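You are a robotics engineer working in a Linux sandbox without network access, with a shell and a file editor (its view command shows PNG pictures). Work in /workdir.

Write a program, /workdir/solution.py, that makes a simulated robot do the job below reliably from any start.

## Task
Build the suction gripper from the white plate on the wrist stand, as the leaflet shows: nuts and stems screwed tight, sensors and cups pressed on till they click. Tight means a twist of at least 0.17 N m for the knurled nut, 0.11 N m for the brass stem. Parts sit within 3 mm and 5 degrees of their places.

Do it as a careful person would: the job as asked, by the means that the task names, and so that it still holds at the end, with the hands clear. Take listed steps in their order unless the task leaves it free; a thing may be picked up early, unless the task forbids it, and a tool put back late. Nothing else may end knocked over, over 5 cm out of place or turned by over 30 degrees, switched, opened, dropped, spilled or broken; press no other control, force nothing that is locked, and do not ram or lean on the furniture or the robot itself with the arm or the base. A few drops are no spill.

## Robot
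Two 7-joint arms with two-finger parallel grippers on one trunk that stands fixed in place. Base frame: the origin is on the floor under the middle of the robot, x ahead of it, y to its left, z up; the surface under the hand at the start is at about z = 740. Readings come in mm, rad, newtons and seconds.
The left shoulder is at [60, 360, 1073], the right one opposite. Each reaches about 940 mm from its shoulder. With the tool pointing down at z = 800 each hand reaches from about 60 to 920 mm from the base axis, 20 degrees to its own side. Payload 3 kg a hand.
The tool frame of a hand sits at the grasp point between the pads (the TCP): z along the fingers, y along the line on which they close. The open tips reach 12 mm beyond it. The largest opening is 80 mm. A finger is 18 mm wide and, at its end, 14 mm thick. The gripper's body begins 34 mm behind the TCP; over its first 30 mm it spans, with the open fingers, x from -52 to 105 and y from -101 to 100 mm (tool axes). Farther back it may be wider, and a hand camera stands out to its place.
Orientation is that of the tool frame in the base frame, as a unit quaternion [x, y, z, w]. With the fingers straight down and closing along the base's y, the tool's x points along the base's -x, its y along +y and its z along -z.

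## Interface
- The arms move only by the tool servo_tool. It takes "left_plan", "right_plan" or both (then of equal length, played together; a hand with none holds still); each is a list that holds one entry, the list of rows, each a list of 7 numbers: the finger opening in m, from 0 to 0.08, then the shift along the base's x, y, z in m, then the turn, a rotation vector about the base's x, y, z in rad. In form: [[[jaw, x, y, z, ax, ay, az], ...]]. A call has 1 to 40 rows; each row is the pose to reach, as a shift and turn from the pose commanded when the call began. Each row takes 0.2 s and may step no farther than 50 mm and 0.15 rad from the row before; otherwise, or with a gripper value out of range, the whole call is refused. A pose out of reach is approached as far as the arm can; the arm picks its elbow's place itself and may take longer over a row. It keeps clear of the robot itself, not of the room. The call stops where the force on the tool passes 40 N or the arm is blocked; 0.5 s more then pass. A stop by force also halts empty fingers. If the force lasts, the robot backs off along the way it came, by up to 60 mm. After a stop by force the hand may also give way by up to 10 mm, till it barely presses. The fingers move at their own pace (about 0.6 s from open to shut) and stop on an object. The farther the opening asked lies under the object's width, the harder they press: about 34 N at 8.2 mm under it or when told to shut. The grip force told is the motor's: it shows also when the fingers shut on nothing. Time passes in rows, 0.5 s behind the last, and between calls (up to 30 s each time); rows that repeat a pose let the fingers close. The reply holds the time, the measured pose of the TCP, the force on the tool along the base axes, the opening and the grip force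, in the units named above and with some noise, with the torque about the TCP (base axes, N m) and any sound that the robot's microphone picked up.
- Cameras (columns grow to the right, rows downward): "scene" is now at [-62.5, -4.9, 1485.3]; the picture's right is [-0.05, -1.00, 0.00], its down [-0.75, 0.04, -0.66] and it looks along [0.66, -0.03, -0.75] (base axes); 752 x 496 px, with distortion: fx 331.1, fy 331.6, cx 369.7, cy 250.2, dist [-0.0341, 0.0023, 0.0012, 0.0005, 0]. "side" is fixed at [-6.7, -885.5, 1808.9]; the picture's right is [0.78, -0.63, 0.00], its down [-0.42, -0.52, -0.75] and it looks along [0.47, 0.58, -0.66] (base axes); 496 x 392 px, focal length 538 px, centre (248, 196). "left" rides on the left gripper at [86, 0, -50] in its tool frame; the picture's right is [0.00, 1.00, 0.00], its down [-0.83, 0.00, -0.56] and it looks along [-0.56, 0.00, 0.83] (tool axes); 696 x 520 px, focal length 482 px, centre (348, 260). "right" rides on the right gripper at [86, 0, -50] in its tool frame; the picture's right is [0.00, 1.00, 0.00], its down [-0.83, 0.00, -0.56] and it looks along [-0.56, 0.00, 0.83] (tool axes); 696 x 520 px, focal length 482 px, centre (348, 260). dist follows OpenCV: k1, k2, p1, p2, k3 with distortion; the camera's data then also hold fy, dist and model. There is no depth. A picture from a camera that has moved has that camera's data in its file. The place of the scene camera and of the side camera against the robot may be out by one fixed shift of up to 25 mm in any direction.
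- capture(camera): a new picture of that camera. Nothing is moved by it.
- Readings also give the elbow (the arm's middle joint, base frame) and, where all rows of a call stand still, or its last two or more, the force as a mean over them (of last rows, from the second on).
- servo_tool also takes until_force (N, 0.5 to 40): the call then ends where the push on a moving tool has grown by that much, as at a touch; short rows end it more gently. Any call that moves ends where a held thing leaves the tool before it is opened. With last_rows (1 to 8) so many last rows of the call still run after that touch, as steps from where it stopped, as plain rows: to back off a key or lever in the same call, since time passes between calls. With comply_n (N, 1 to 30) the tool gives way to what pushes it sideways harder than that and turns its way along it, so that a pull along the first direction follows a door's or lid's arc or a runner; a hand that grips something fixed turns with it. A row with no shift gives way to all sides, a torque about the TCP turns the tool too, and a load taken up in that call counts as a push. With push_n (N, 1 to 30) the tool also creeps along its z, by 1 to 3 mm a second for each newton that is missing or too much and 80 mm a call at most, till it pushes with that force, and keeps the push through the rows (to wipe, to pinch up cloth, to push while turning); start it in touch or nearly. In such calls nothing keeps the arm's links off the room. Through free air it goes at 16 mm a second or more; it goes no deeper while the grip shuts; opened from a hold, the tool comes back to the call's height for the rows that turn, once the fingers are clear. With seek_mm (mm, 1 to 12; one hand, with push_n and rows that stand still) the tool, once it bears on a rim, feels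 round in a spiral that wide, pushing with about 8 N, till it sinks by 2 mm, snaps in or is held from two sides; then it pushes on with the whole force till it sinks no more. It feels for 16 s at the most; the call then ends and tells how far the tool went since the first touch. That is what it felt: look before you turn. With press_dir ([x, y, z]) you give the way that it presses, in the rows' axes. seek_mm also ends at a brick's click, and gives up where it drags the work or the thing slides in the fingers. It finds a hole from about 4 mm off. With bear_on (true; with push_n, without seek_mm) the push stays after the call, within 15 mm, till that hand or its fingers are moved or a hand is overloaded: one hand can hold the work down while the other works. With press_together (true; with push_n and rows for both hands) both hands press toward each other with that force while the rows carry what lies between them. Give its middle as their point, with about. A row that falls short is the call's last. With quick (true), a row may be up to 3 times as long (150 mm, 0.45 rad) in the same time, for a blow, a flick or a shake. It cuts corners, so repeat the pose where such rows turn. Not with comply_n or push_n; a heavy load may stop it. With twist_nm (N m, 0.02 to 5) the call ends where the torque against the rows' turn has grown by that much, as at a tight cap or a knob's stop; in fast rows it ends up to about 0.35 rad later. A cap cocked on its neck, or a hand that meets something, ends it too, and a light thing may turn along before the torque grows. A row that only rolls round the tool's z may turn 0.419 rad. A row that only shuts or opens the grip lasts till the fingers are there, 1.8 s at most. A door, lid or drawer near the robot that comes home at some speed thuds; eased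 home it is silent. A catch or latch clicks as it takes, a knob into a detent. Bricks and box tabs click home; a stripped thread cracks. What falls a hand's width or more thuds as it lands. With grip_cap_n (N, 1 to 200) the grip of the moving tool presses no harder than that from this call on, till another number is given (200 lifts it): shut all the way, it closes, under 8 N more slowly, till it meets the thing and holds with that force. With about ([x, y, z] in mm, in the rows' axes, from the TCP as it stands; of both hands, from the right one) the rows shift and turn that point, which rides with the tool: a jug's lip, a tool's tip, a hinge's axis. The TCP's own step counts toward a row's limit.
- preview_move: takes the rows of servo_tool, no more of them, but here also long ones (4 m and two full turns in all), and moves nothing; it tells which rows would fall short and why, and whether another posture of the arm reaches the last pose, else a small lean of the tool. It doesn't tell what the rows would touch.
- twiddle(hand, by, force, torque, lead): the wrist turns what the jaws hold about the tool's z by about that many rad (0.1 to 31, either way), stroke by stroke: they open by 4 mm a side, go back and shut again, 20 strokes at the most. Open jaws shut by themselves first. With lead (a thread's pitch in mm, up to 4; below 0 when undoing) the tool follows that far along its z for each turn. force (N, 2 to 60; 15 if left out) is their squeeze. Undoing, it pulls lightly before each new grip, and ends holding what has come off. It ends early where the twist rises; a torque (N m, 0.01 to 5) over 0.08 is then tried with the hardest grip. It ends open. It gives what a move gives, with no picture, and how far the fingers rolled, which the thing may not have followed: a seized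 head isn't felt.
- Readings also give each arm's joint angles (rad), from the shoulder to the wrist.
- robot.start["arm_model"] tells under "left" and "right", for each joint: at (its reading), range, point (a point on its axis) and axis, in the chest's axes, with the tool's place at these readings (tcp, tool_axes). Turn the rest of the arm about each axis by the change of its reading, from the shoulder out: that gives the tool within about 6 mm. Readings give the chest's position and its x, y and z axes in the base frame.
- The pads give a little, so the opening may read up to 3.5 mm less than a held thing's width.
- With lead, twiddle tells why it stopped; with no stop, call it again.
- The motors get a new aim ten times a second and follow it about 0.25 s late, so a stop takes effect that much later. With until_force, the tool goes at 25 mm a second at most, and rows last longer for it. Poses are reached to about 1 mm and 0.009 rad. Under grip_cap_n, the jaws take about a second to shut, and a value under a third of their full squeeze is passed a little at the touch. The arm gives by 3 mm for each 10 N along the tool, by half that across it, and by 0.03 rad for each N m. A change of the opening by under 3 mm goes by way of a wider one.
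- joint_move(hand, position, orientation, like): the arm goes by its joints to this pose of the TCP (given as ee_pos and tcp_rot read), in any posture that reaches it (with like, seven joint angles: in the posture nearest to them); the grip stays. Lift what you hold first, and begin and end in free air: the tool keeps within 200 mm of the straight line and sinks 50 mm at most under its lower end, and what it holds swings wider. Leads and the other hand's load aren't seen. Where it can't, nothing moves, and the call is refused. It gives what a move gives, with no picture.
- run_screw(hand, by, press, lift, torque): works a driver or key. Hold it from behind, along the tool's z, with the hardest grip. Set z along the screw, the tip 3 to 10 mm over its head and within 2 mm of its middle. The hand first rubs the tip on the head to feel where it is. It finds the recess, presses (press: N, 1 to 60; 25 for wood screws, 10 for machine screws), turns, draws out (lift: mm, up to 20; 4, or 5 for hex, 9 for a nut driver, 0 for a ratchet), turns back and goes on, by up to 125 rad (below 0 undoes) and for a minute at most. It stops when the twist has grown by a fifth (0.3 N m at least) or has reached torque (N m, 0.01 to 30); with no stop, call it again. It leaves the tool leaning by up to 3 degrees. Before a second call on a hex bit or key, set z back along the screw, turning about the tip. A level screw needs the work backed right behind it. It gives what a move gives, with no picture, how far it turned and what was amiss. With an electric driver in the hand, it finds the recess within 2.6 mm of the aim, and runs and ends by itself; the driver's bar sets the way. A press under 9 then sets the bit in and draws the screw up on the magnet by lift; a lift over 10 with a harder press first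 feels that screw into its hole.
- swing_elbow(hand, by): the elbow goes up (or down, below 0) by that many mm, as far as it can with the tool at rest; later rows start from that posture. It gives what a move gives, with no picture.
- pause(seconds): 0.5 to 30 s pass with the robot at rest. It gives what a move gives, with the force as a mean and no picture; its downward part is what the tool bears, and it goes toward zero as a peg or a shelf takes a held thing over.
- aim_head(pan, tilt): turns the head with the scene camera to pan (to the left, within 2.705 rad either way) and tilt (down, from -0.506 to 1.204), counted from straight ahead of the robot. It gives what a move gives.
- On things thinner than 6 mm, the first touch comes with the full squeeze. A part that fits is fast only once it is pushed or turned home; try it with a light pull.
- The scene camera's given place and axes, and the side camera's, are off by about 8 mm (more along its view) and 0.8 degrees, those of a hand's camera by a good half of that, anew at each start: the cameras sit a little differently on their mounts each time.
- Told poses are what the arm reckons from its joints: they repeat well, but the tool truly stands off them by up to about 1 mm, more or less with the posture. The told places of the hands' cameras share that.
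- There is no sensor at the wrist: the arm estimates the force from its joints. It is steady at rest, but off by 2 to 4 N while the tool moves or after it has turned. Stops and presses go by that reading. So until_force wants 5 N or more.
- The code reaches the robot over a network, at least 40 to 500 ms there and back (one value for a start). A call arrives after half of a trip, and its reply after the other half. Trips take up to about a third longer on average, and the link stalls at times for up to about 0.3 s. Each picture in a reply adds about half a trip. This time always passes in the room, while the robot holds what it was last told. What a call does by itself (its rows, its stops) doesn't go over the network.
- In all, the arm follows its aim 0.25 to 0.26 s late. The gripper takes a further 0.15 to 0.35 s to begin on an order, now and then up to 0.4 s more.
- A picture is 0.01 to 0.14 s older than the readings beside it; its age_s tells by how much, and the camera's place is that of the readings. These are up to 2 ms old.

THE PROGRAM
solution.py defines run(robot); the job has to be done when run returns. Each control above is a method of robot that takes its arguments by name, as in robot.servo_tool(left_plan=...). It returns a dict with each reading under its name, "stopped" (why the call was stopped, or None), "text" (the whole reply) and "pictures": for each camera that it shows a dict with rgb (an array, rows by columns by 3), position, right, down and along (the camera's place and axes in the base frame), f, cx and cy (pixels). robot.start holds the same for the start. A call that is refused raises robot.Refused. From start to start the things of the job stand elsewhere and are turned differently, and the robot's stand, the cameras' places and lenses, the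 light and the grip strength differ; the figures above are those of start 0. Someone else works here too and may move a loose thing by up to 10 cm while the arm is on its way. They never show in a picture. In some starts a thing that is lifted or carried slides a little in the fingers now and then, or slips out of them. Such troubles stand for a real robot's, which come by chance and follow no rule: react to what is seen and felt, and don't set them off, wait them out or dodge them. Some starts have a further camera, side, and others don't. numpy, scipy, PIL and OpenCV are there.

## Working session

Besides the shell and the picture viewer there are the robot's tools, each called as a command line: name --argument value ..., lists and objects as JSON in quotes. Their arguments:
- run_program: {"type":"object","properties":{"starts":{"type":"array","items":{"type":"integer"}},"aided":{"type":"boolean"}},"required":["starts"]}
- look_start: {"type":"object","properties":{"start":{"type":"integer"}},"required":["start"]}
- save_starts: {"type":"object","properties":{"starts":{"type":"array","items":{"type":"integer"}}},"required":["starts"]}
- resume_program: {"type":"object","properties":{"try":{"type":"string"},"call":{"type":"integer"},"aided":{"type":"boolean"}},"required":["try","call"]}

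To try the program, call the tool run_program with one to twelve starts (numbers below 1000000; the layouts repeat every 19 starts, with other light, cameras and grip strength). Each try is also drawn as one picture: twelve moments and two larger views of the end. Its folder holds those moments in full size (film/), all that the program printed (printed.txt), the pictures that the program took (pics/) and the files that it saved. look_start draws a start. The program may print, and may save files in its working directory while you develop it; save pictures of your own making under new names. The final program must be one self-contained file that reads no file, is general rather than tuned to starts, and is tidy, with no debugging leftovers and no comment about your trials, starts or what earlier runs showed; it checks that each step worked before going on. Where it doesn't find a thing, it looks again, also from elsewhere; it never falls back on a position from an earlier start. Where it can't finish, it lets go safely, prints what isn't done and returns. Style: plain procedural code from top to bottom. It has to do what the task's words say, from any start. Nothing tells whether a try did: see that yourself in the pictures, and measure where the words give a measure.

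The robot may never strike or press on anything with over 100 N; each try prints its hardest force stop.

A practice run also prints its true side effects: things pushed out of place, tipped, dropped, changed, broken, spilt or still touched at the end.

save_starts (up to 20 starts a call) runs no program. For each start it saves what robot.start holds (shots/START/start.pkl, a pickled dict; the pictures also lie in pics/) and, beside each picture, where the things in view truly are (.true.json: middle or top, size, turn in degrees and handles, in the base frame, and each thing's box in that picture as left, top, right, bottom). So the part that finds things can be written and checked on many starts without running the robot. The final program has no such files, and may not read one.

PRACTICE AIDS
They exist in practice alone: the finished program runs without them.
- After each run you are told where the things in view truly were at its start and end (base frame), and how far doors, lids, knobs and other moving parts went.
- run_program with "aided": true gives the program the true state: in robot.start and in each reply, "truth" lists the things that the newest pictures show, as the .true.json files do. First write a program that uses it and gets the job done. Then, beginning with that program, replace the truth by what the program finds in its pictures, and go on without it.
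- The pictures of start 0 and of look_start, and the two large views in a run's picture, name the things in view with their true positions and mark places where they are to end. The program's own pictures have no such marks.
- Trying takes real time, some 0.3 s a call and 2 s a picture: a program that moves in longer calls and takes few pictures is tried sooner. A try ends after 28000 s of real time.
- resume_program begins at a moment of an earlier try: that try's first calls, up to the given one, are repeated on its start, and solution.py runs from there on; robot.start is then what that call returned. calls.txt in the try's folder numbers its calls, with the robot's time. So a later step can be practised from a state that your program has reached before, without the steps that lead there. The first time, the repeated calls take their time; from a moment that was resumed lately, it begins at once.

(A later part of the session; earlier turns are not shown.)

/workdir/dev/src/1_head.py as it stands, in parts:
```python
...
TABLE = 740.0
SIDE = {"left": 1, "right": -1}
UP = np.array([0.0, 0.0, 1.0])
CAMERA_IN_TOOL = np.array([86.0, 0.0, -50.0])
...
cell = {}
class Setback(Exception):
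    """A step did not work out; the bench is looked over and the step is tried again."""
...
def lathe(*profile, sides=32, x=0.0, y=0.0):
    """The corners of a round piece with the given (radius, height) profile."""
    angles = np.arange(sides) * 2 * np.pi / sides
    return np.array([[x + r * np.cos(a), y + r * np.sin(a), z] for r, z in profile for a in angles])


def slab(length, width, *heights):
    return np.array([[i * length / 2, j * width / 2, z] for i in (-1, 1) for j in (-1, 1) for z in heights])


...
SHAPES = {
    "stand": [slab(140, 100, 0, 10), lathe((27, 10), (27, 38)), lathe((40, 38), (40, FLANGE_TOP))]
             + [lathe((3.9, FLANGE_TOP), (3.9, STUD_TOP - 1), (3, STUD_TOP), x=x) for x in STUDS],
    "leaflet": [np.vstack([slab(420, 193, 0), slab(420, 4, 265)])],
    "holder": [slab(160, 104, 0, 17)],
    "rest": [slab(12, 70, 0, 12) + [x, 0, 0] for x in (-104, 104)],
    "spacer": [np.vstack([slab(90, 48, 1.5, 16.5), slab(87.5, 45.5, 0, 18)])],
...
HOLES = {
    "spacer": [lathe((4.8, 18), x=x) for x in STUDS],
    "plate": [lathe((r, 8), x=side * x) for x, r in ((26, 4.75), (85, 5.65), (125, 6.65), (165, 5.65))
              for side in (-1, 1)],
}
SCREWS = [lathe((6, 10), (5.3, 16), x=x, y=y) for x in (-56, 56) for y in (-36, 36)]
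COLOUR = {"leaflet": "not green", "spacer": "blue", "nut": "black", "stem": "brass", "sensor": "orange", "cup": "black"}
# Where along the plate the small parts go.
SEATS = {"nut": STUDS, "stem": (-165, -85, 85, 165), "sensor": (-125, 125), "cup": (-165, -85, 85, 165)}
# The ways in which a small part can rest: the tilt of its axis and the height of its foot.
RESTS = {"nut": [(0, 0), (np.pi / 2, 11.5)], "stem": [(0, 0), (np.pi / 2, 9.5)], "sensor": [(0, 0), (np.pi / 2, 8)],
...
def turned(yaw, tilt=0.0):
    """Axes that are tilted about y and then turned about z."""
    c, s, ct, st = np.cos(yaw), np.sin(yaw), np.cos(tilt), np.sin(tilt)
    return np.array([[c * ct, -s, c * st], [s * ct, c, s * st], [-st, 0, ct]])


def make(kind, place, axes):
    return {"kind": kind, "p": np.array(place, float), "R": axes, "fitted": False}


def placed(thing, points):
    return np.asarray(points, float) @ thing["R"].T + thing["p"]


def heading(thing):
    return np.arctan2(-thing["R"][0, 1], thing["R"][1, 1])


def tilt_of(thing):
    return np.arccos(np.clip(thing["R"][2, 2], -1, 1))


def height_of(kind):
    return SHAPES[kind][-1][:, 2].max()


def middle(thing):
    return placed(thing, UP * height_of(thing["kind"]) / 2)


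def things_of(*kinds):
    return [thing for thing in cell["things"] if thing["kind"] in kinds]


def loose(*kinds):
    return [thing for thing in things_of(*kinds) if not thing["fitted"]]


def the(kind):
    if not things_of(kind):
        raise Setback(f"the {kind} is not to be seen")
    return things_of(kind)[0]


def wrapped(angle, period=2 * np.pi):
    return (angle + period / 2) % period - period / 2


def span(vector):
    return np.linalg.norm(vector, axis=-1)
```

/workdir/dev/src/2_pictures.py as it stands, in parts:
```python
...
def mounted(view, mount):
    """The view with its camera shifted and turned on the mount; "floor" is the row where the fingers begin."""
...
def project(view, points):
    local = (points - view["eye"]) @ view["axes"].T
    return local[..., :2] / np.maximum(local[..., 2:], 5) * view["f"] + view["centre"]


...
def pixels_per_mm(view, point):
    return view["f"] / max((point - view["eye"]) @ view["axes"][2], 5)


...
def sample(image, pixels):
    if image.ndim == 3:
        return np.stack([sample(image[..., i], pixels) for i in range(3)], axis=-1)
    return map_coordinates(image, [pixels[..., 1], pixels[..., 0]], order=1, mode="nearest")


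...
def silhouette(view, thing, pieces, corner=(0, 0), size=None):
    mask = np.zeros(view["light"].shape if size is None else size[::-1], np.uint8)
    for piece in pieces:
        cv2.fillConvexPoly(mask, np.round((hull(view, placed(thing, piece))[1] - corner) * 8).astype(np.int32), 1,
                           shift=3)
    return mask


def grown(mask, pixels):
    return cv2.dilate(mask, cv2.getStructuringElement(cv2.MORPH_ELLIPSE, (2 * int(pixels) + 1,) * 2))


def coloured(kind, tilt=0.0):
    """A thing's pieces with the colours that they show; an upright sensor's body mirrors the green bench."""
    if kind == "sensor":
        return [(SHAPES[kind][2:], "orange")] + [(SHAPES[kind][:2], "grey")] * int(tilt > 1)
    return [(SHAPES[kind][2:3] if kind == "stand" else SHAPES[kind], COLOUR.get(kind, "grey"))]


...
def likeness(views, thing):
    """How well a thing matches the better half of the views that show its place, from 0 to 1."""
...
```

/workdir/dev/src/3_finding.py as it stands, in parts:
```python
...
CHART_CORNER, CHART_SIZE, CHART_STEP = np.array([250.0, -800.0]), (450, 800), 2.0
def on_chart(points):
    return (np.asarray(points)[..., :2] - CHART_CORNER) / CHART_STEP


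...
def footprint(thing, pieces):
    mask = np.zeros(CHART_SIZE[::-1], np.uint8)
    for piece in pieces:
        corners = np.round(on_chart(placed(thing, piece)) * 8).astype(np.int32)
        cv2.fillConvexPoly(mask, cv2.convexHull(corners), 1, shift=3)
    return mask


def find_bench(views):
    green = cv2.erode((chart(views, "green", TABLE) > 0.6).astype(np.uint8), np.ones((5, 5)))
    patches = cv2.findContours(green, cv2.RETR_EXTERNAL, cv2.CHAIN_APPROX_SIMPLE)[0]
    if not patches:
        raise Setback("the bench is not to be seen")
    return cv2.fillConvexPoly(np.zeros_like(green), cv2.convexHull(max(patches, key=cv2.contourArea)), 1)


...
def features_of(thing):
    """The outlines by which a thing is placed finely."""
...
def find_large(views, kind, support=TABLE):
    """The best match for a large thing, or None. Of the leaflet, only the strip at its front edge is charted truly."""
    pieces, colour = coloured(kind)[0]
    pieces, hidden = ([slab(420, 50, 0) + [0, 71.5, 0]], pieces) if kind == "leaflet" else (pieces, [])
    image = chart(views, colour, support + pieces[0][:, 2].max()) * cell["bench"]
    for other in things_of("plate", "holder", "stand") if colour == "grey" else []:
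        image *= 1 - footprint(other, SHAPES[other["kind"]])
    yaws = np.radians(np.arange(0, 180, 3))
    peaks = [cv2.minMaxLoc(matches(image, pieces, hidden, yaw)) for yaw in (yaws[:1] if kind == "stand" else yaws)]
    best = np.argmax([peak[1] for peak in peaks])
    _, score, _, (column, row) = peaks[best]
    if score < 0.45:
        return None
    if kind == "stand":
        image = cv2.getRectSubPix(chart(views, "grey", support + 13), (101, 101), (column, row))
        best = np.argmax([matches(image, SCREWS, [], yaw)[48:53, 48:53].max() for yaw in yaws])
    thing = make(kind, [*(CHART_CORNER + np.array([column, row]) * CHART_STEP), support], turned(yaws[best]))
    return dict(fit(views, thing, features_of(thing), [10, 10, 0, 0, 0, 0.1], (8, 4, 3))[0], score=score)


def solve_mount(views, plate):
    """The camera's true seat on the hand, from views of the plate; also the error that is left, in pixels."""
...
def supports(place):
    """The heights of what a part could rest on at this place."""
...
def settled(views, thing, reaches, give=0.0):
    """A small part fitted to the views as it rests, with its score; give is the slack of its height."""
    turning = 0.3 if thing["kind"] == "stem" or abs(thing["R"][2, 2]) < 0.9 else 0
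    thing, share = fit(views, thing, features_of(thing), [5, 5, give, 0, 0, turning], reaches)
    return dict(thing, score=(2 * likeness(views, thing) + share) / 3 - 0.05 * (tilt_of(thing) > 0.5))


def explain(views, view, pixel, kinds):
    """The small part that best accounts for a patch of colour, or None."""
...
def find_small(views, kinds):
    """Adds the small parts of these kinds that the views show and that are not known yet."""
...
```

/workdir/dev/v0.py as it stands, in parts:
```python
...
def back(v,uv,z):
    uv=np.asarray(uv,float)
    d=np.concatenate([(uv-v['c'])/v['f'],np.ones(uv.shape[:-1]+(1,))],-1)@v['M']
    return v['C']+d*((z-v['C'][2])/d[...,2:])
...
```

```bash
cd /workdir/dev && python - <<'EOF'
p='src/3_finding.py'; s=open(p).read()
s=s.replace('''    for other in things_of("plate", "holder", "stand") if colour == "grey" else []:''','''    for other in things_of("plate", "holder", "stand") if kind != "spacer" else []:''')
open(p,'w').write(s)
p='src/1_head.py'; s=open(p).read()
s=s.replace('"rest": [slab(12, 70, 0, 12) + [x, 0, 0] for x in (-104, 104)]','"rest": [slab(200, 12, 0, 4)] + [slab(12, 70, 0, 12) + [x, 0, 0] for x in (-104, 104)]')
s=s.replace('''# The ways in which''','''# For each part: the height over its foot at which it is held and its width there; then the height over the bench of
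# its foot when it is home, and how far over that it meets its seat and has entered it.
GRIP_HEIGHT = {"spacer": 15, "plate": 5, "nut": 15, "stem": 22, "sensor": 32, "cup": 25}
WIDTH = {"spacer": 48, "plate": 56, "nut": 24, "stem": 21, "sensor": 16, "cup": 37}
HOME = {"spacer": 50, "plate": 68, "nut": 76, "stem": 69, "sensor": 65.5, "cup": 93}
MEETS = {"spacer": 38, "plate": 20, "nut": 12, "stem": 7, "sensor": 10.5, "cup": 10}
ENTERED = {"spacer": 2, "plate": 2, "nut": 10, "stem": 5.3, "sensor": 9.3, "cup": 8.5}
# The twist in N m that counts as tight, and the turns that it takes at least to get there.
TIGHT = {"nut": 0.17, "stem": 0.11}
TURNS = {"nut": 6.0, "stem": 2.5}
LEAD = 1.25
# The ways in which''')
s=s.replace('''def heading(thing):''','''def seen_from(frame, thing):
    """The thing in the frame's own axes."""
    return dict(thing, p=(thing["p"] - frame["p"]) @ frame["R"], R=frame["R"].T @ thing["R"])


def carried_by(frame, thing):
    return dict(thing, p=placed(frame, thing["p"]), R=frame["R"] @ thing["R"])


def heading(thing):''')
s=s.replace('''def the(kind):''','''def others(thing):
    return [other for other in cell["things"] if other is not thing]


def the(kind):''')
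open(p,'w').write(s)
EOF
cat > src/4_motion.py <<'EOF'
# ---------------------------------------------------------------------------------------------------------------------
# Room and reach
# ---------------------------------------------------------------------------------------------------------------------

def skin(pieces, step):
    """Points all over the pieces' faces, about a step apart."""
    points = []
    for corners in (piece[face] for piece in pieces for face in ConvexHull(piece).simplices):
        count = int(span(corners - np.roll(corners, 1, axis=0)).max() / step) + 1
        points += [np.array([i, j, count - i - j]) @ corners / count
                   for i in range(count + 1) for j in range(count + 1 - i)]
    points = np.array(points)
    points = points[np.argsort(-span(points))]
    return points[np.unique(np.round(points / step), axis=0, return_index=True)[1]]


SKIN = {kind: skin(pieces, {"leaflet": 14, "holder": 8, "plate": 7}.get(kind, 5)) for kind, pieces in SHAPES.items()}


def obstacles(things, near=None):
    points = np.vstack([np.zeros(3)] + [placed(thing, SKIN[thing["kind"]]) for thing in things])
    return points if near is None else points[span(points - near[:3]) < 330]


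def tool_at(pose):
    return make("tool", pose[:3], turned(pose[3], np.pi - pose[4]))


def backed(pose, distance, aside=0.0):
    """The pose drawn back along the fingers and shifted away from the camera's side."""
    return np.append(placed(tool_at(pose), [-aside, 0, -distance]), pose[3:])


def raised(pose, height):
    return pose + [0, 0, height, 0, 0]


def clearance(pose, opening, points, load=None):
    """The gap between the hand with its load and the points; 0 where the hand would touch the bench."""
    tip, root = opening / 2 + 14, opening / 2 + 27
    boxes = [[(-9, -tip, -10), (9, tip, 12)], [(-11, -root, -34), (11, root, -10)],
             [(-52, -101, -108), (105, 101, -34)], [(-90, -101, -290), (105, 101, -108)]]
    frame = tool_at(pose)
    if pose[2] + (np.array(boxes) * frame["R"][2]).min(axis=1).sum(axis=1).min() < TABLE + 1.5:
        return 0.0
    if load:
        corners = placed(load, SKIN[load["kind"]])
        boxes.append([corners.min(axis=0), corners.max(axis=0)])
    local = (points - frame["p"]) @ frame["R"]
    return min(span(local - np.clip(local, low, high)).min(initial=99) for low, high in boxes)


def shoulder(hand):
    return np.add(cell["robot"].start["chest position"], cell["arms"][hand]["point"][0])


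def bearing(hand, place):
    way = place[:3] - shoulder(hand)
    return np.arctan2(way[1], way[0])


def winding(hand, pose):
    """About how far the last joint stands from the middle of its range."""
    return pose[3] - bearing(hand, pose) - SIDE[hand] * np.mean(cell["arms"][hand]["range"][6])


def strain(hand, pose):
    """A rough cost for coming near the arm's limits at this pose; inf beyond them."""
    fingers = tool_at(pose)["R"][:, 2]
    flange = pose[:3] - 207 * fingers - shoulder(hand)
    stretch = np.hypot(flange @ fingers, span(np.cross(flange, fingers)) - 88)
    outward = fingers @ turned(bearing(hand, pose))[:, 0]
    if not 230 < stretch < 700 or abs(winding(hand, pose)) > 2.55 or outward > 0.15 + stretch / 900:
        return np.inf
    return max(stretch - 640, 0) / 6 + 8 * max(abs(winding(hand, pose)) - 1.9, 0) + 10 * max(outward - 0.2, 0)


# ---------------------------------------------------------------------------------------------------------------------
# Moving the arms
# ---------------------------------------------------------------------------------------------------------------------

def reading(hand, name):
    return np.array(cell["reply"][f"{hand}_{name}"], float)


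def tool_of(hand):
    return make("tool", reading(hand, "ee_pos"), Rotation.from_quat(reading(hand, "tcp_rot")).as_matrix())


def pose_of(hand):
    aim = cell["aim"][hand]
    rough = bearing(hand, aim["p"]) + SIDE[hand] * reading(hand, "joint angles")[6]
    return np.append(aim["p"], [rough + wrapped(heading(aim) - rough), np.arctan2(-aim["R"][2, 0], -aim["R"][2, 2])])


def rows_to(hand, poses):
    aim = cell["aim"][hand]
    return [np.append(pose[:3] - aim["p"], Rotation.from_matrix(tool_at(pose)["R"] @ aim["R"].T).as_rotvec())
            for pose in poses]


def as_plan(hand, rows):
    return {f"{hand}_plan": [[[cell["jaw"][hand] / 1000] + (np.array(row) / [1000, 1000, 1000, 1, 1, 1]).tolist()
                              for row in rows]]}


def send(hand, rows, **options):
    """Plays rows of shifts and turns, and keeps track of the commanded pose from which the next ones count."""
    cell["reply"] = cell["robot"].servo_tool(**as_plan(hand, rows), **options)
    cell["heard"] += " ".join(line for line in cell["reply"]["text"].splitlines() if line.startswith("heard"))
    aim, now = cell["aim"][hand], tool_of(hand)
    shift = aim["p"] + rows[-1][:3] - now["p"]
    turn = (Rotation.from_rotvec(rows[-1][3:]) * Rotation.from_matrix(aim["R"] @ now["R"].T)).as_rotvec()
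    trust = 0.7 if span(shift) < 1.8 and span(turn) < 0.02 and not cell["reply"]["stopped"] else 0.0
    cell["aim"][hand] = make("tool", now["p"] + trust * shift, Rotation.from_rotvec(trust * turn).as_matrix() @ now["R"])
    trace("send", hand, len(rows), options, now["p"], "off", shift, round(span(turn), 3), "F", reading(hand, "wrist_force"), "Tz", reading(hand, "ft_torque")[2], "open", reading(hand, "opening"), reading(hand, "grasp_force"), extra())  # DEV
    if not {"until_force", "push_n", "twist_nm"} & set(options):
        if cell["reply"]["stopped"]:
            raise Setback(f"the {hand} arm was stopped: {cell['reply']['stopped']}")
        if span(shift) > 6 or span(turn) > 0.06:
            raise Setback(f"the {hand} arm fell short")


def between(corners, shift, turn):
    """Poses along the lines between the corners, no more than a shift and a turn apart; each corner comes twice."""
    poses = []
    for start, end in zip(corners, corners[1:]):
        count = np.ceil(max(span((end - start)[:3]) / shift, span((end - start)[3:]) / turn) - 0.01)
        if count > 0:
            poses += list(np.linspace(start, end, int(count) + 1)[1:]) + [end]
    return poses or [corners[-1]]


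def move(hand, *corners, pace=45, **options):
    poses = between([pose_of(hand), *corners], pace, 0.135)
    while poses:
        turns = np.cumsum(span(np.diff(np.array([pose_of(hand)] + poses)[:, 3:], axis=0)))
        count = min(np.searchsorted(turns, 3.0), 40)
        send(hand, rows_to(hand, poses[:count]), **options)
        poses = [] if cell["reply"]["stopped"] else poses[count:]


def set_jaw(hand, opening, rows=1, **options):
    cell["jaw"][hand] = float(opening)
    send(hand, np.zeros((rows, 6)), **options)


def roll(hand, angle, step=0.41, **options):
    """Turns the upright hand clockwise as seen from above, sinking as a thread would."""
    angles = np.linspace(0, angle, int(abs(angle) / step) + 2)[1:]
    send(hand, np.outer(angles, [0, 0, -LEAD / (2 * np.pi), 0, 0, -1]), **options)


def route(start, goal, opening, things, load=None):
    """The corners of the lowest way up, across and down that keeps well clear of the things."""
    points = obstacles(things)
    for z in np.arange(max(start[2], goal[2]), 1200, 20):
        ends = [raised(start, z - start[2]), raised(goal, z - goal[2])]
        if all(clearance(pose, opening, points, load) > 16 for pose in between(ends, 20, 0.12)):
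            return ends + [goal]
    raise Setback("there is no clear way")


def can_reach(hand, *corners):
    rows = rows_to(hand, between([pose_of(hand), *corners], 400, 0.9))
    try:
        text = cell["robot"].preview_move(**as_plan(hand, rows))["text"]  # DEV
        trace("preview", hand, corners[-1], len(rows), text[:300])  # DEV
        return "every row is in reach" in text  # DEV
        return "every row is in reach" in cell["robot"].preview_move(**as_plan(hand, rows))["text"]
    except cell["robot"].Refused:
        trace("preview refused", sys.exc_info()[1])  # DEV
        return False


def park(hand):
    goal = np.array([380.0, 560 * SIDE[hand], TABLE + 300, 0, 0])
    if span(pose_of(hand) - goal) > 10:
        move(hand, *route(pose_of(hand), goal, cell["jaw"][hand], cell["things"]))


def work_with(hand):
    """Gets the other arm out of the way."""
    park("left" if hand == "right" else "right")
    cell["hand"] = hand


def travel(hand, goal):
    work_with(hand)
    move(hand, *route(pose_of(hand), goal, max(cell["jaw"][hand], reading(hand, "opening")), cell["things"],
                      cell["load"]))


def look(hand):
    """A view from the hand's camera, whose told place is brought in line with the told pose of the tool."""
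    picture = cell["robot"].capture(camera=hand)["pictures"][hand]
    offsets = cell["offsets"][hand]
    offsets.append(picture["position"] - placed(tool_of(hand), CAMERA_IN_TOOL))
    return make_view(hand, dict(picture, position=picture["position"] - np.median(offsets[-5:], axis=0)))


def look_from(hand, pose):
    travel(hand, pose)
    return look(hand)


def look_closely(hand, pose, above=0.0):
    """Two views, a steep and a slanting one, of the place where the fingers would be at this pose."""
    points, views = obstacles(cell["things"]), []
    for distance, aside in ((110, 40), (50, 0)):
        spots = [backed(pose, distance + above + more, shift) for more in range(0, 200, 15) for shift in (aside, 0)]
        spots = (spot for spot in spots
                 if strain(hand, spot) < np.inf and clearance(spot, cell["jaw"][hand], points) > 17)
        views.append(look_from(hand, next(spots, backed(pose, distance + above))))
    return views


EOF
cat > src/5_stock.py <<'EOF'
# ---------------------------------------------------------------------------------------------------------------------
# Keeping track of the bench
# ---------------------------------------------------------------------------------------------------------------------

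# Places (x, y, yaw) high over the bench from which the left hand surveys it, in two rounds; the right hand mirrors them.
SURVEYS = ([(445, 420, 0), (585, 420, 0), (715, 420, 0), (700, 150, 0), (585, 150, 0), (445, 150, 0)],
           [(450, 560, -0.9), (700, 580, -1.5), (760, 330, -1.8), (680, 60, -1.8), (560, 250, -1.0), (400, 30, -0.3)])


def missing():
    wanted = {"stand": 1, "spacer": 1, "plate": 1, **{kind: len(seats) for kind, seats in SEATS.items()}}
    return [kind for kind, count in wanted.items() if len(things_of(kind)) < count]


def calibrate(hand, plate):
    """Finds the camera's true seat by looking at the plate's holes with the hand turned three ways."""
    x, y = plate["p"][:2] + [0, 55 * SIDE[hand]]
    views = [look_from(hand, np.array([x, y, TABLE + height, quarters * SIDE[hand] * np.pi / 2, 0]))
             for quarters, height in ((0, 190), (0.8, 160), (0, 125), (-1.2, 160))]
    mount, error = solve_mount(views, plate)
    trace("MOUNT", hand, mount[:3], np.degrees(mount[3:]), error)  # DEV
    if error > 0.9:
        raise Setback(f"the {hand} camera's pictures of the plate do not agree")
    cell["mount"][hand] = mount


def find_things(views, kinds):
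    for kind in kinds:
        if not things_of(kind):
            levels = (TABLE + height_of("rest"), TABLE) if kind == "plate" and things_of("rest") else (TABLE,)
            found = [thing for thing in (find_large(views, kind, level) for level in levels) if thing]
            cell["things"] += sorted(found, key=lambda thing: -thing["score"])[:1]


def survey():
    """Forgets where the loose things were and finds them anew, from other places too if one is missing."""
    views = []
    for places in SURVEYS:
        for hand in sorted(SIDE, key=lambda name: name != cell["hand"]):
            cell["jaw"][hand] = 80.0
            views += [look_from(hand, np.array([x, y * SIDE[hand], TABLE + 360, yaw * SIDE[hand], -0.21]))
                      for x, y, yaw in places]
        if not things_of("rest"):
            cell["bench"], cell["things"] = find_bench(views), []
            find_things(views, ("plate", "holder", "stand", "leaflet"))
            if not things_of("plate"):
                continue
            for hand in sorted(SIDE, key=lambda name: name != cell["hand"]):
                if not cell["mount"][hand].any():
                    calibrate(hand, the("plate"))
            views = [mounted(view, cell["mount"][view["hand"]]) for view in views]
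        cell["things"] = [thing for thing in cell["things"] if thing["fitted"]]
        find_things(views, ("plate", "holder", "stand", "leaflet", "spacer"))
        if not things_of("rest"):
            cell["things"].append(make("rest", [*the("plate")["p"][:2], TABLE], the("plate")["R"]))
        for thing in things_of("stand", "rest"):
            thing["fitted"] = True
        find_small(views, SEATS)
        for kind, seats in SEATS.items():
            for extra in sorted(things_of(kind), key=lambda thing: -thing["fitted"] or -thing["score"])[len(seats):]:
                trace("EXTRA", brief(extra))  # DEV
                cell["things"] = others(extra)
        trace("SURVEY", *[brief(thing) for thing in cell["things"]])  # DEV
        if not missing():
            return


def gone(views, thing):
    """Whether the views show bare bench where the thing should be."""
    pieces, shares = coloured(thing["kind"])[0][0], []
    for view in views:
        if ((placed(thing, np.vstack(pieces)) - view["eye"]) @ view["axes"][2]).min() > 30:
            inside = 1 - grown(1 - silhouette(view, thing, pieces), 3 * pixels_per_mm(view, thing["p"]))
            green = view["green"][:int(view["floor"])][inside[:int(view["floor"])] > 0]
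            if len(green) > 50 * pixels_per_mm(view, thing["p"]) ** 2:
                shares.append(green.mean())
    return min(shares, default=0) > 0.6


def inspect(hand, thing, grasp):
    """Looks closely at a thing that is about to be picked up and corrects what is known of it."""
    kind = thing["kind"]
    cell["jaw"][hand] = opening_for(kind)
    views = look_closely(hand, grasp)
    cell["things"] = others(thing)
    if kind in SEATS:
        spot = placed(thing, np.vstack(coloured(kind)[0][0]).mean(axis=0))
        found = settled(views, thing, (5, 3, 1.5))
        if found["score"] < 0.55 or tilt_of(found) > 0.5:
            again = explain(views, views[0], project(views[0], spot), [kind])
            found = again if again and again["score"] > found["score"] else found
        found = settled(views, found, (1.5, 1), give=0.3)
    else:
        found, share = fit(views, thing, features_of(thing), [8, 8, 1, 0.003, 0.003, 0.1], (8, 4, 1.5, 1))
        found["score"] = share + 0.1
    trace("INSPECT", hand, brief(thing), "->", brief(found))  # DEV
    if found["score"] < 0.42:
        raise Setback(f"the {kind} is no longer where it was")
    for other in loose(*SHAPES):
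        if span(other["p"] - thing["p"]) < 200 and gone(views, other):
            trace("GONE", brief(other))  # DEV
            raise Setback(f"the {other['kind']} next to the {kind} is no longer where it was")
    cell["things"].append(found)
    cell["inspected"] = (hand, found, grasp)


EOF
cat > src/6_handling.py <<'EOF'
# ---------------------------------------------------------------------------------------------------------------------
# Picking up and putting down
# ---------------------------------------------------------------------------------------------------------------------

def opening_for(kind):
    return WIDTH[kind] + (12.0 if kind in SEATS else 16.0)


def seat_of(kind, offset=0.0):
    """The part as it is to sit, at this offset along the plate."""
    base = ([thing for thing in things_of("plate") if thing["fitted"] and kind in SEATS] + [the("stand")])[0]
    axes = turned(heading(base))
    return make(kind, [*(base["p"] + offset * axes[:, 0])[:2], TABLE + HOME[kind]], axes)


def still_to_come():
    """The room that the finished gripper will take."""
    return [seat_of("spacer"), seat_of("plate")] + [seat_of(kind, at) for kind in SEATS for at in SEATS[kind]]


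def grasps_of(thing, onward):
    """Poses that hold the thing, with their costs. Onward ones take it straight to its seat, or upright if it lies."""
    kind, upright = thing["kind"], tilt_of(thing) < 0.5
    floor = placed(thing, SKIN[kind])[:, 2].min() - (height_of("rest") if kind == "plate" else 0)
    if abs(thing["R"][2, 2]) > 0.9:
        turns, spot = np.arange(-36, 37, 1 if kind in SEATS else 12) * np.pi / 12, placed(thing, UP * GRIP_HEIGHT[kind])
        pitches = [0] if onward and upright else [0.44] if onward else [0, -0.25, -0.45, -0.62, -0.72, -0.82, 0.25, 0.44]
        spot[2] = max(spot[2], middle(thing)[2])
    else:
        turns, spot = np.arange(-3, 4, 2 if onward else 1) * np.pi, placed(thing, UP * LYING_GRIP[kind])
        pitches = [0.44] if onward else [0, -0.25, -0.45, -0.62, -0.72, 0.25]
    for turn, pitch in ((turn, pitch) for turn in turns for pitch in pitches):
        pose = np.append(spot, [heading(thing) + turn, pitch])
        lack = max(max(floor, TABLE) + 2.2 + 12 * np.cos(pitch) + 9 * abs(np.sin(pitch)) - spot[2], 0)
        off_flats = abs(wrapped(turn, np.pi / 3)) > 0.1 and kind == "stem"
        yield backed(pose, lack / np.cos(pitch)), 14 * abs(pitch) + 9 * off_flats


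def ways_to_hold(things, hands, onward, more=(), least=2.5):
    """(hand, thing, grasp) for the grasps that have room and are in reach, the best first."""
    ways = []
    for thing in things:
        points = obstacles(others(thing) + list(more), thing["p"])
        for grasp, cost in grasps_of(thing, onward):
            able = [hand for hand in hands if strain(hand, grasp) < np.inf]
            gap = clearance(grasp, opening_for(thing["kind"]), points) if able else 0
            for hand in able if gap > least else []:
                effort = strain(hand, grasp) + abs(grasp[3] - bearing(hand, grasp)) + 3 * (hand != cell["hand"])
                ways.append((cost + effort + 100 / min(gap, 16) - 8 * just_inspected(hand, thing, grasp),
                             (hand, thing, grasp)))
    return [way for _, way in sorted(ways, key=lambda pair: pair[0])]


def just_inspected(hand, thing, grasp):
    last_hand, last_thing, last_grasp = cell["inspected"]
    return hand == last_hand and thing is last_thing and span((grasp - last_grasp)[3:]) < 0.6


def pose_for(load, place, yaw, pitch):
    """The pose that sets the load down with its middle over the place and its lowest point on it."""
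    hanging = carried_by(tool_at([0, 0, 0, yaw, pitch]), load)
    corner = placed(hanging, np.vstack(SHAPES[load["kind"]]))[:, 2].min()
    return np.append(place - [*middle(hanging)[:2], corner], [yaw, pitch])


def upright_pitch(load):
    return np.arctan2(-load["R"][0, 2], -load["R"][2, 2])


def free_places(things, room):
    """Places with this much room on the bench, each with its room."""
    taken = 1 - cell["bench"]
    for thing in things:
        taken |= footprint(thing, SHAPES[thing["kind"]])
    rooms = cv2.distanceTransform(1 - taken, cv2.DIST_L2, 5) * CHART_STEP
    places = np.array([[x, y, TABLE] for x in range(400, 760, 18) for y in range(-540, 541, 18)])
    return [(place, free) for place, free in zip(places, sample(rooms, on_chart(places))) if free > room]


def ways_to_put(hand, load, start, pitch, takers, things):
    """Poses that put the load down where one of the takers can pick it up onward, the best first."""
    kind, tipping = load["kind"], abs(pitch - start[4]) > 0.5
    future = things + (still_to_come() if kind in SEATS else [])
    places = free_places(future, span(SKIN[kind][:, :2]).max() + 27 if kind != "plate" else 60)
    for holder in things_of("holder") if tipping else []:
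        places += [(placed(holder, [x, y, height_of("holder")]), 40)
                   for x, y in [(-68, 0), (68, 0)] + [(x, y) for x in (-28, 28) for y in (-40, 40)]]
    options = []
    for place, room in places:
        ease = [strain(taker, np.append(place + 20 * UP, [bearing(taker, place), 0])) for taker in takers]
        if min(ease) < np.inf:
            cost = np.minimum(ease, 30).sum() + span(place - start[:3]) / 60 - min(room, 65) / 4
            for yaw in start[3] + np.arange(-6, 7) * np.pi / 6:
                pose = np.append(place + 25 * UP, [yaw, pitch])
                options.append((cost + strain(hand, pose) + abs(yaw - start[3]) + 2 * tipping * abs(winding(hand, pose)),
                                place, yaw))
    now, later = obstacles(things), obstacles(future)
    for cost, place, yaw in sorted((option for option in options if option[0] < np.inf), key=lambda option: option[0]):
        pose = pose_for(load, place, yaw, pitch)
        if clearance(pose, opening_for(kind), now) > (5 if tipping else 10) \
                and clearance(raised(pose, 5), 0, now, load) > 4 \
                and any(min(strain(taker, grasp) for taker in takers) < np.inf
                        and clearance(grasp, opening_for(kind), later) > 8
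                        for grasp, _ in grasps_of(carried_by(tool_at(pose), load), True)):
            yield pose


def path_over(start, goal, things, load=None):
    """The corners from a pose in free air to just over the goal and down to it."""
    return route(start, raised(goal, 40) if load else backed(goal, 60), 60, things, load) + [goal]


def pick_up(hand, thing, grasp):
    kind = thing["kind"]
    cell["inspected"] = (None, None, None)
    if span((pose_of(hand) - grasp)[3:]) > 0.05:
        travel(hand, backed(grasp, 55))
    move(hand, backed(grasp, 36))
    move(hand, grasp, until_force=12)
    if span(tool_of(hand)["p"] - grasp[:3]) > 2.5:
        raise Setback(f"the fingers did not get round the {kind}")
    load = seen_from(tool_of(hand), thing)
    set_jaw(hand, 0, grip_cap_n=200)
    trace("GRASP", hand, brief(thing), grasp, "load", load["p"], "opening", reading(hand, "opening"))  # DEV
    if not WIDTH[kind] - 7 < reading(hand, "opening") < WIDTH[kind] + 3:
        raise Setback(f"the fingers did not close on the {kind}")
    load["p"][1] = 0
    cell["things"], cell["load"] = others(thing), load
    move(hand, *([raised(grasp, 3)] if grasp[4] else []), backed(grasp, 55), pace=25)


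def check_load(hand):
    """Measures how the load sits in the fingers; returns how far it has slid."""
    load, tool = cell["load"], tool_of(hand)
    kind = load["kind"]
    if reading(hand, "opening") < 5:
        raise Setback(f"the {kind} has slipped out of the fingers")
    view = look(hand)
    view["floor"] = len(view["light"]) - 2
    features = [([piece], "rgb") for piece in HOLES.get(kind, [])] + [(SHAPES[kind], "rgb")]
    held, share = fit([view], carried_by(tool, load), features, [1, 1, 0.5, 0.002, 0.004, 0.1 if kind == "stem" else 0.01],
                      (3, 1.5, 0.8), tool["R"])
    cell["load"] = seen_from(tool, held)
    trace("LOAD", kind, load["p"], "->", cell["load"]["p"], "share", round(share, 2))  # DEV
    return span(cell["load"]["p"] - load["p"])


def let_go(hand, opening):
    """Opens the fingers and draws them back."""
    cell["load"] = None
    set_jaw(hand, opening)
    move(hand, backed(pose_of(hand), 55), pace=30)


def put_down(hand, pose):
    travel(hand, raised(pose, 30))
    check_load(hand)
    move(hand, raised(pose, 12))
    move(hand, raised(pose, -1), pace=3, until_force=7)
    thing = carried_by(tool_of(hand), cell["load"])
    if tilt_of(thing) < 0.5:
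        thing = make(thing["kind"], [*thing["p"][:2], min(supports(thing["p"]), key=lambda z: abs(z - thing["p"][2]))],
                     turned(heading(thing)))
    trace("PUT", hand, brief(thing), pose)  # DEV
    cell["things"].append(thing)
    let_go(hand, opening_for(thing["kind"]))


def plan_shift(things, takers):
    """A way to move one of the things to where a taker can go on with it: (hand, thing, grasp, pose to put it)."""
    lying = [thing for thing in things if tilt_of(thing) > 0.5]
    for tipping, ways in ((True, ways_to_hold(lying, SIDE, True)), (False, ways_to_hold(things, SIDE, False))):
        for hand, thing, grasp in ways[:10]:
            work_with(hand)
            there = path_over(pose_of(hand), grasp, cell["things"])
            if not can_reach(hand, *there):
                continue
            load, clear = seen_from(tool_at(grasp), thing), backed(grasp, 55)
            puts = ways_to_put(hand, load, grasp, upright_pitch(load) if tipping else grasp[4], takers, others(thing))
            for pose in unlike(puts, 10):
                if can_reach(hand, *there[:-1], *path_over(clear, pose, others(thing), load)):
                    return hand, thing, grasp, pose
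    return None


def unlike(poses, count):
    """The first few poses that differ clearly from those before them."""
    tried = []
    for pose in poses:
        if all(span((pose - other) / [120, 120, 120, 0.4, 0.4]) > 1 for other in tried):
            yield pose
            tried.append(pose)
            if len(tried) == count:
                return


def shift(things, takers):
    """One move toward getting one of the things free, upright and to a taker; returns whether there was one."""
    near = [other for other in loose(*SEATS) if not other.get("shifted") and all(other is not thing for thing in things)
            and any(span(other["p"] - thing["p"]) < 130 for thing in things)]
    plan = plan_shift(things, takers) or plan_shift(near, SIDE)
    trace("PLAN", plan and (plan[0], brief(plan[1]), plan[2], plan[3]))  # DEV
    if plan and just_inspected(*plan[:3]):
        pick_up(*plan[:3])
        put_down(plan[0], plan[3])
        cell["things"][-1]["shifted"] = True
    elif plan:
        inspect(*plan[:3])
    return plan is not None


def make_room():
    """Stands up what lies, and moves the parts that could no longer be picked up once the plate is on."""
    for _ in range(60):
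        awkward = [thing for thing in loose(*SEATS)
                   if tilt_of(thing) > 0.5 or not ways_to_hold([thing], SIDE, True, still_to_come(), least=7)]
        trace("AWKWARD", *[brief(thing) for thing in awkward])  # DEV
        if not awkward or not shift(awkward, SIDE):
            return


def fetch(hand, kind):
    """Ends with a part of this kind upright in this hand."""
    for _ in range(14):
        if not loose(kind):
            raise Setback(f"no loose {kind} is to be seen")
        ways = ways_to_hold([thing for thing in loose(kind) if tilt_of(thing) < 0.5], [hand], True)
        if ways:
            work_with(hand)
        way = next((way for way in ways[:12] if can_reach(hand, *path_over(pose_of(hand), way[2], cell["things"]))), None)
        if way and just_inspected(*way):
            return pick_up(*way)
        if way:
            inspect(*way)
        elif not shift(loose(kind), [hand]):
            break
    raise Setback(f"no {kind} can be picked up")


EOF
cat > src/7_fitting.py <<'EOF'
# ---------------------------------------------------------------------------------------------------------------------
# Fitting the parts
# ---------------------------------------------------------------------------------------------------------------------

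def choose_hand(seat):
    """The hand for a seat, and its pose with the part home."""
    kind, options = seat["kind"], []
    points = obstacles([thing for thing in cell["things"] if thing is not cell["part"]], seat["p"])
    upright = [thing for thing in loose(kind) if tilt_of(thing) < 0.5]
    for hand in SIDE:
        detour = 0 if cell["part"] or ways_to_hold(upright, [hand], True) else 8
        for quarter in range(-6, 7, 1 if kind in SEATS else 2):
            pose = np.append(placed(seat, UP * GRIP_HEIGHT[kind]), [heading(seat) + quarter * np.pi / 2, 0])
            gap = clearance(pose, opening_for(kind), points[points[:, 2] > pose[2] - 13] if kind in SEATS else points[:0])
            if gap > 3 or kind == "nut":
                options.append((2 * strain(hand, pose) + abs(winding(hand, pose)) + detour + 2 * (hand != cell["hand"])
                                + (0 if kind == "nut" else 100 / min(gap, 12)), hand, pose))
    for cost, hand, pose in sorted(options, key=lambda option: option[0]):
        if cost < np.inf:
            work_with(hand)
            if can_reach(hand, *path_over(pose_of(hand), pose, cell["things"])):
                return hand, pose
    raise Setback(f"no hand reaches the place of the {kind}")


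def look_at_seat(hand, pose, kind, offset):
    """Measures a seat from the hand's pose there. Returns the part as it is to sit, and the views."""
    seat = seat_of(kind, offset)
    cell["jaw"][hand] = opening_for(kind) if kind in SEATS else 80.0
    views = look_closely(hand, pose, above=0 if kind in SEATS else 40)
    if kind in SEATS:
        base = fit(views, the("plate"), features_of(the("plate")), [2, 2, 1, 0, 0, 0.01], (3, 1.5, 1))[0]
        seat["p"] = placed(base, [offset, 0, HOME[kind] - HOME["plate"]])
        trace("  plate", seat["p"])  # DEV
        if not cell["part"]:
            seat, share = fit(views, seat, SEAT_MARKS[kind], [1, 1, 0.15, 0, 0, 0], (1.5, 1, 0.7))
            trace("  marks", seat["p"], share)  # DEV
    else:
        base, share = fit(views, the("stand"), features_of(the("stand")), [3, 3, 1, 0, 0, 0.03], (4, 2, 1))
        trace("  stand", brief(base), share)  # DEV
        if share < 0.25:
            raise Setback("the stand is not where it was")
        seat = make(kind, placed(base, UP * HOME[kind]), base["R"])
    return seat, views


def part_on(seat, views):
    """The part that the views show on this seat, or None."""
    kind, found = seat["kind"], []
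    for lift in np.arange(0, MEETS[kind] + 1, 3.5):
        for yaw in (0, 0.35, 0.7) if kind == "stem" else (0,):
            guess = make(kind, seat["p"] + lift * UP, turned(heading(seat) + yaw))
            lean = 0.02 if kind in SEATS else 0.005
            part, share = fit(views, guess, features_of(guess), [2, 2, 2, lean, lean, 0.2], (3, 1.5, 1))
            found.append(dict(part, score=share if kind in HOLES else (2 * likeness(views, part) + share) / 3))
    part = max(found, key=lambda thing: thing["score"])
    trace("ON SEAT", brief(part), "off", part["p"] - seat["p"])  # DEV
    return dict(part, fitted=True) if part["score"] > 0.3 else None


def height_over(hand, seat):
    return carried_by(tool_of(hand), cell["load"])["p"][2] - seat["p"][2]


def push(hand, force, **options):
    send(hand, np.zeros((6, 6)), push_n=force, **options)


def insert(hand, pose, seat):
    """Brings the load over its seat and lowers it till it has entered, feeling for the way in if need be."""
    kind = seat["kind"]
    pose = np.append(pose[:3], [pose[3] + wrapped(heading(seat) - pose[3], np.pi / 2), 0])
    travel(hand, raised(pose, MEETS[kind] + 22))
    if check_load(hand) > 2:
        raise Setback(f"the {kind} has slid in the fingers")
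    if kind in HOLES:
        pose[3] += wrapped(heading(seat) - heading(carried_by(tool_at(pose), cell["load"])), np.pi)
    pose[:3] += seat["p"] - carried_by(tool_at(pose), cell["load"])["p"]
    move(hand, raised(pose, MEETS[kind] + 4), pace=15)
    move(hand, raised(pose, -1.5), pace=4 if kind in HOLES else 2.5, until_force=8)
    trace("TOUCH", kind, carried_by(tool_of(hand), cell["load"])["p"] - seat["p"])  # DEV
    if height_over(hand, seat) > ENTERED[kind]:
        push(hand, 8)
        trace("PUSHED", kind, carried_by(tool_of(hand), cell["load"])["p"] - seat["p"])  # DEV
    if height_over(hand, seat) > ENTERED[kind]:
        push(hand, 8, seek_mm=4)
        trace("SOUGHT", kind, carried_by(tool_of(hand), cell["load"])["p"] - seat["p"])  # DEV
    if height_over(hand, seat) > ENTERED[kind]:
        raise Setback(f"the {kind} does not go in")
    note_part(dict(carried_by(tool_of(hand), cell["load"]), fitted=True))


def note_part(part):
    """Keeps the part that is on the present seat, or None."""
    cell["things"] = others(cell["part"]) + ([part] if part else [])
    cell["part"] = part


def press_home(hand, seat):
    for force in (12, 18, 25):
        push(hand, force)
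        trace("PRESS", force, carried_by(tool_of(hand), cell["load"])["p"] - seat["p"], cell["heard"])  # DEV
        if "snap" in cell["heard"] or "click" in cell["heard"]:
            return
    raise Setback(f"the {seat['kind']} did not click")


def room_to_roll(hand):
    """How far the hand can turn clockwise and back, with a margin."""
    return np.abs(cell["reply"][f"{hand} joints allow a turn about the tool's z of"]) - 0.2


def stroke(hand, kind, angle, squeeze, step=0.41):
    """Grips the part, turns it and lets go. Returns the twist that it bore: what the reading drops by on letting go."""
    set_jaw(hand, 0, grip_cap_n=squeeze)
    roll(hand, angle, step, twist_nm=1.2)
    twist = reading(hand, "ft_torque")[2]
    set_jaw(hand, WIDTH[kind] + 9)
    trace("STROKE", kind, round(angle, 2), squeeze, round(twist - reading(hand, "ft_torque")[2], 2))  # DEV
    return twist - reading(hand, "ft_torque")[2]


def screw_tight(hand, seat):
    kind = seat["kind"]
    push(hand, 6)
    angle = min(room_to_roll(hand)[0], 3.5)
    roll(hand, angle, twist_nm=1.2)
    cell["load"] = None
    set_jaw(hand, WIDTH[kind] + 9)
    height = seat["p"][2] + GRIP_HEIGHT[kind] + 1
    while angle < 2 * np.pi * (TURNS[kind] + 4):
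        if angle > 2 * np.pi * TURNS[kind]:
            roll(hand, -1.5)
            if any(stroke(hand, kind, 0.3, 24, 0.1) > 1.4 * TIGHT[kind] for _ in range(3)):
                return
        roll(hand, -room_to_roll(hand)[1])
        move(hand, np.array([*seat["p"][:2], height + max(TURNS[kind] - angle / 6.28, 0), pose_of(hand)[3], 0]))
        angle += room_to_roll(hand)[0]
        stroke(hand, kind, room_to_roll(hand)[0], 8)
    raise Setback(f"the {kind} does not get tight")


def fit_part(kind, offset):
    """Puts one part in its place, makes it fast and checks how it sits."""
    if kind in HOLES and not cell["part"]:
        make_room()
    hand, pose = choose_hand(seat_of(kind, offset))
    seat, views = look_at_seat(hand, pose, kind, offset)
    if cell["part"]:
        note_part(part_on(seat, views))
        if not cell["part"]:
            raise Setback(f"the {kind} has left its place")
        grasp = np.append(placed(cell["part"], UP * GRIP_HEIGHT[kind]), pose[3:])
        move(hand, grasp, until_force=12)
        cell["load"] = seen_from(tool_of(hand), cell["part"])
        set_jaw(hand, 0, grip_cap_n=8 if kind in TIGHT else 200)
    else:
        fetch(hand, kind)
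        cell["heard"] = ""
        insert(hand, pose, seat)
    if kind in TIGHT:
        screw_tight(hand, seat)
    elif kind in SEATS:
        press_home(hand, seat)
    let_go(hand, opening_for(kind))
    seat, views = look_at_seat(hand, pose, kind, offset)
    part = part_on(seat, views)
    if not part or span(part["p"] - seat["p"]) > 2.5 or tilt_of(part) > np.radians(5):
        raise Setback(f"the {kind} does not sit right")
    note_part(dict(seat, fitted=True) if kind in SEATS else part)
    cell["part"] = None


def clear_hand():
    """After a setback: sets down what the hand carries, or lets go of what sits on the stand, and draws back."""
    hand, load = cell["hand"], cell["load"]
    if load and not cell["part"] and reading(hand, "opening") > 5:
        move(hand, raised(pose_of(hand), 50), pace=15)
        start = pose_of(hand)
        for pose in unlike(ways_to_put(hand, load, start, start[4], [hand], cell["things"]), 10):
            if can_reach(hand, *path_over(start, pose, cell["things"], load)):
                return put_down(hand, pose)
        move(hand, raised(start, TABLE + 14 - start[2]), until_force=7)
    if pose_of(hand)[2] < TABLE + 250:
        let_go(hand, min(max(cell["jaw"][hand], reading(hand, "opening") + 10), 80))
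    cell["load"] = None


def run(robot):
    start = robot.start
    cell.update(robot=robot, reply=start, arms=start["arm_model"], things=[], tint={}, heard="", hand="left",
                load=None, part=None, inspected=(None, None, None), mount={hand: np.zeros(6) for hand in SIDE},
                offsets={hand: [] for hand in SIDE}, jaw={hand: 80.0 for hand in SIDE})
    cell["aim"] = {hand: tool_of(hand) for hand in SIDE}
    steps = [("spacer", 0), ("plate", 0)] + [(kind, offset) for kind in SEATS for offset in SEATS[kind]]
    steps = dev_start(steps)  # DEV
    setbacks = 0
    while steps and setbacks < 6:
        try:
            if setbacks:
                clear_hand()
            if setbacks or not cell["things"]:
                survey()
            dev_step(steps)  # DEV
            fit_part(*steps[0])
            steps, setbacks = steps[1:], 0
        except (Setback, robot.Refused) as setback:
            print(f"Setback with the {steps[0][0]}: {setback}")
            dev_setback(setback)  # DEV
            setbacks += 1
    try:
        if steps:
            clear_hand()
        park(cell["hand"])
    except (Setback, robot.Refused) as setback:
        print(f"The hand could not be drawn clear: {setback}")
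    if steps:
        print("Not done:", ", ".join(f"{kind} at {offset} mm" for kind, offset in steps))
    else:
        print("The suction gripper is built.")
EOF
cat > devhooks.py <<'EOF'


# DEV hooks
import sys, pickle, time, traceback, base64, zlib
np.set_printoptions(precision=2, suppress=True, linewidth=300)
DEV = {"n": 0, "calls": 0, "setbacks": 0, "max_setbacks": MAX_SETBACKS}
def trace(*a):
    line = " ".join(str(v) for v in (f"[{DEV['calls']} {cell.get('reply', {}).get('time', 0):.0f}s p{DEV['n']}]",) + a)
    with open("trace.txt", "a") as f: f.write(line + "\n")
def brief(t):
    return f"{t['kind']}({t['p'][0]:.1f},{t['p'][1]:.1f},{t['p'][2]:.1f} y{np.degrees(heading(t)):.1f} t{np.degrees(tilt_of(t)):.0f} s{t.get('score', 0):.2f})"
def extra():
    return [l[:230] for l in cell["reply"]["text"].split("\n") if not l.startswith(("left_", "right_", "left joints", "right joints", "chest", "head", "time", "stops so far"))] or ""
class Spy:
    def __init__(self, robot): self.r = robot; self.start = robot.start; self.Refused = robot.Refused
    def __getattr__(self, name):
        def call(**kw):
            DEV["calls"] += 1
            reply = getattr(self.r, name)(**kw)
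            if name == "capture":
                DEV["n"] += 1
                DEV["truth"] = reply.get("truth")
            return reply
        return call
_make_view = make_view
def make_view(hand, picture):
    if "robot" in cell:
        ok, jpg = cv2.imencode(".png", picture["rgb"][..., ::-1])
        pickle.dump({"hand": hand, "picture": dict(picture, rgb=None), "png": jpg, "truth": DEV.get("truth"), "tool": tool_of(hand),
                     "cell": {k: cell[k] for k in ("things", "mount", "tint", "load", "part")}}, open(f"v{DEV['n']:03d}.pkl", "wb"))
    return _make_view(hand, picture)
def dev_start(steps):
    cell["robot"] = Spy(cell["robot"])
    if STATE:
        state = pickle.loads(zlib.decompress(base64.b64decode(STATE)))
        steps = state.pop("steps"); DEV.update(state.pop("dev")); cell.update(state)
    return steps
def dev_step(steps):
    trace("STEP", steps[0], "cpu", round(time.process_time()))
    state = {k: v for k, v in cell.items() if k not in ("robot", "reply")}
    pickle.dump(dict(state, steps=steps, dev={"calls": DEV["calls"], "n": DEV["n"]}), open(f"state{DEV['calls']}.pkl", "wb"))
def dev_setback(setback):
    trace("SETBACK", setback, traceback.format_exc()[-900:])
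    DEV["setbacks"] += 1
    if DEV["setbacks"] > DEV["max_setbacks"]: raise RuntimeError("dev stop")
_run = run
def run(robot):
    if STATE: robot.start["arm_model"] = None
    _run(robot)
    print("time", cell["reply"]["time"], "calls", DEV["calls"], "pictures", DEV["n"], "setbacks", DEV["setbacks"])
EOF
cat > build.py <<'EOF'
"""python build.py final | dev [max_setbacks] [state.pkl] [extra.py]"""
import glob,sys,base64,zlib
src=''.join(open(f).read() for f in sorted(glob.glob('/workdir/dev/src/[0-9]*.py')))
if sys.argv[1]=='final':
    src=''.join(l for l in src.splitlines(True) if not l.rstrip().endswith('# DEV'))
else:
    state=base64.b64encode(zlib.compress(open(sys.argv[3],'rb').read())).decode() if len(sys.argv)>3 and sys.argv[3]!='-' else ''
    src+=f'\nMAX_SETBACKS={sys.argv[2] if len(sys.argv)>2 else 99}\nSTATE={state!r}\n'+open('/workdir/dev/devhooks.py').read()
    if len(sys.argv)>4: src+=open(sys.argv[4]).read()
compile(src,'s','exec'); open('/workdir/solution.py','w').write(src); print(len(src.splitlines()),'lines')
EOF
python - <<'EOF'
p='/workdir/dev/src/1_head.py'; s=open(p).read()
s=s.replace('''COLOUR = {''','''# What marks an empty seat, in the frame of the part that is to sit there: the stud, the hole's rim or the barb.
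SEAT_MARKS = {"nut": [([lathe((3.9, 1), (3.9, 11), (3, 12))], "rgb")], "stem": [([lathe((5.65, 7))], "dark")],
              "sensor": [([lathe((6.65, 10.5))], "dark")], "cup": [([SHAPES["stem"][2] - 24 * UP], "rgb")]}
COLOUR = {''')
s=s.replace('WIDTH = {','LYING_GRIP = {"nut": 7, "stem": 17, "sensor": 33, "cup": 23}\nWIDTH = {')
open(p,'w').write(s)
p='/workdir/dev/src/5_stock.py'; s=open(p).read()
s=s.replace('for extra in','for spare in').replace('brief(extra)','brief(spare)').replace('others(extra)','others(spare)')
open(p,'w').write(s)
EOF
python build.py dev 0
```

```text
1353 lines
```

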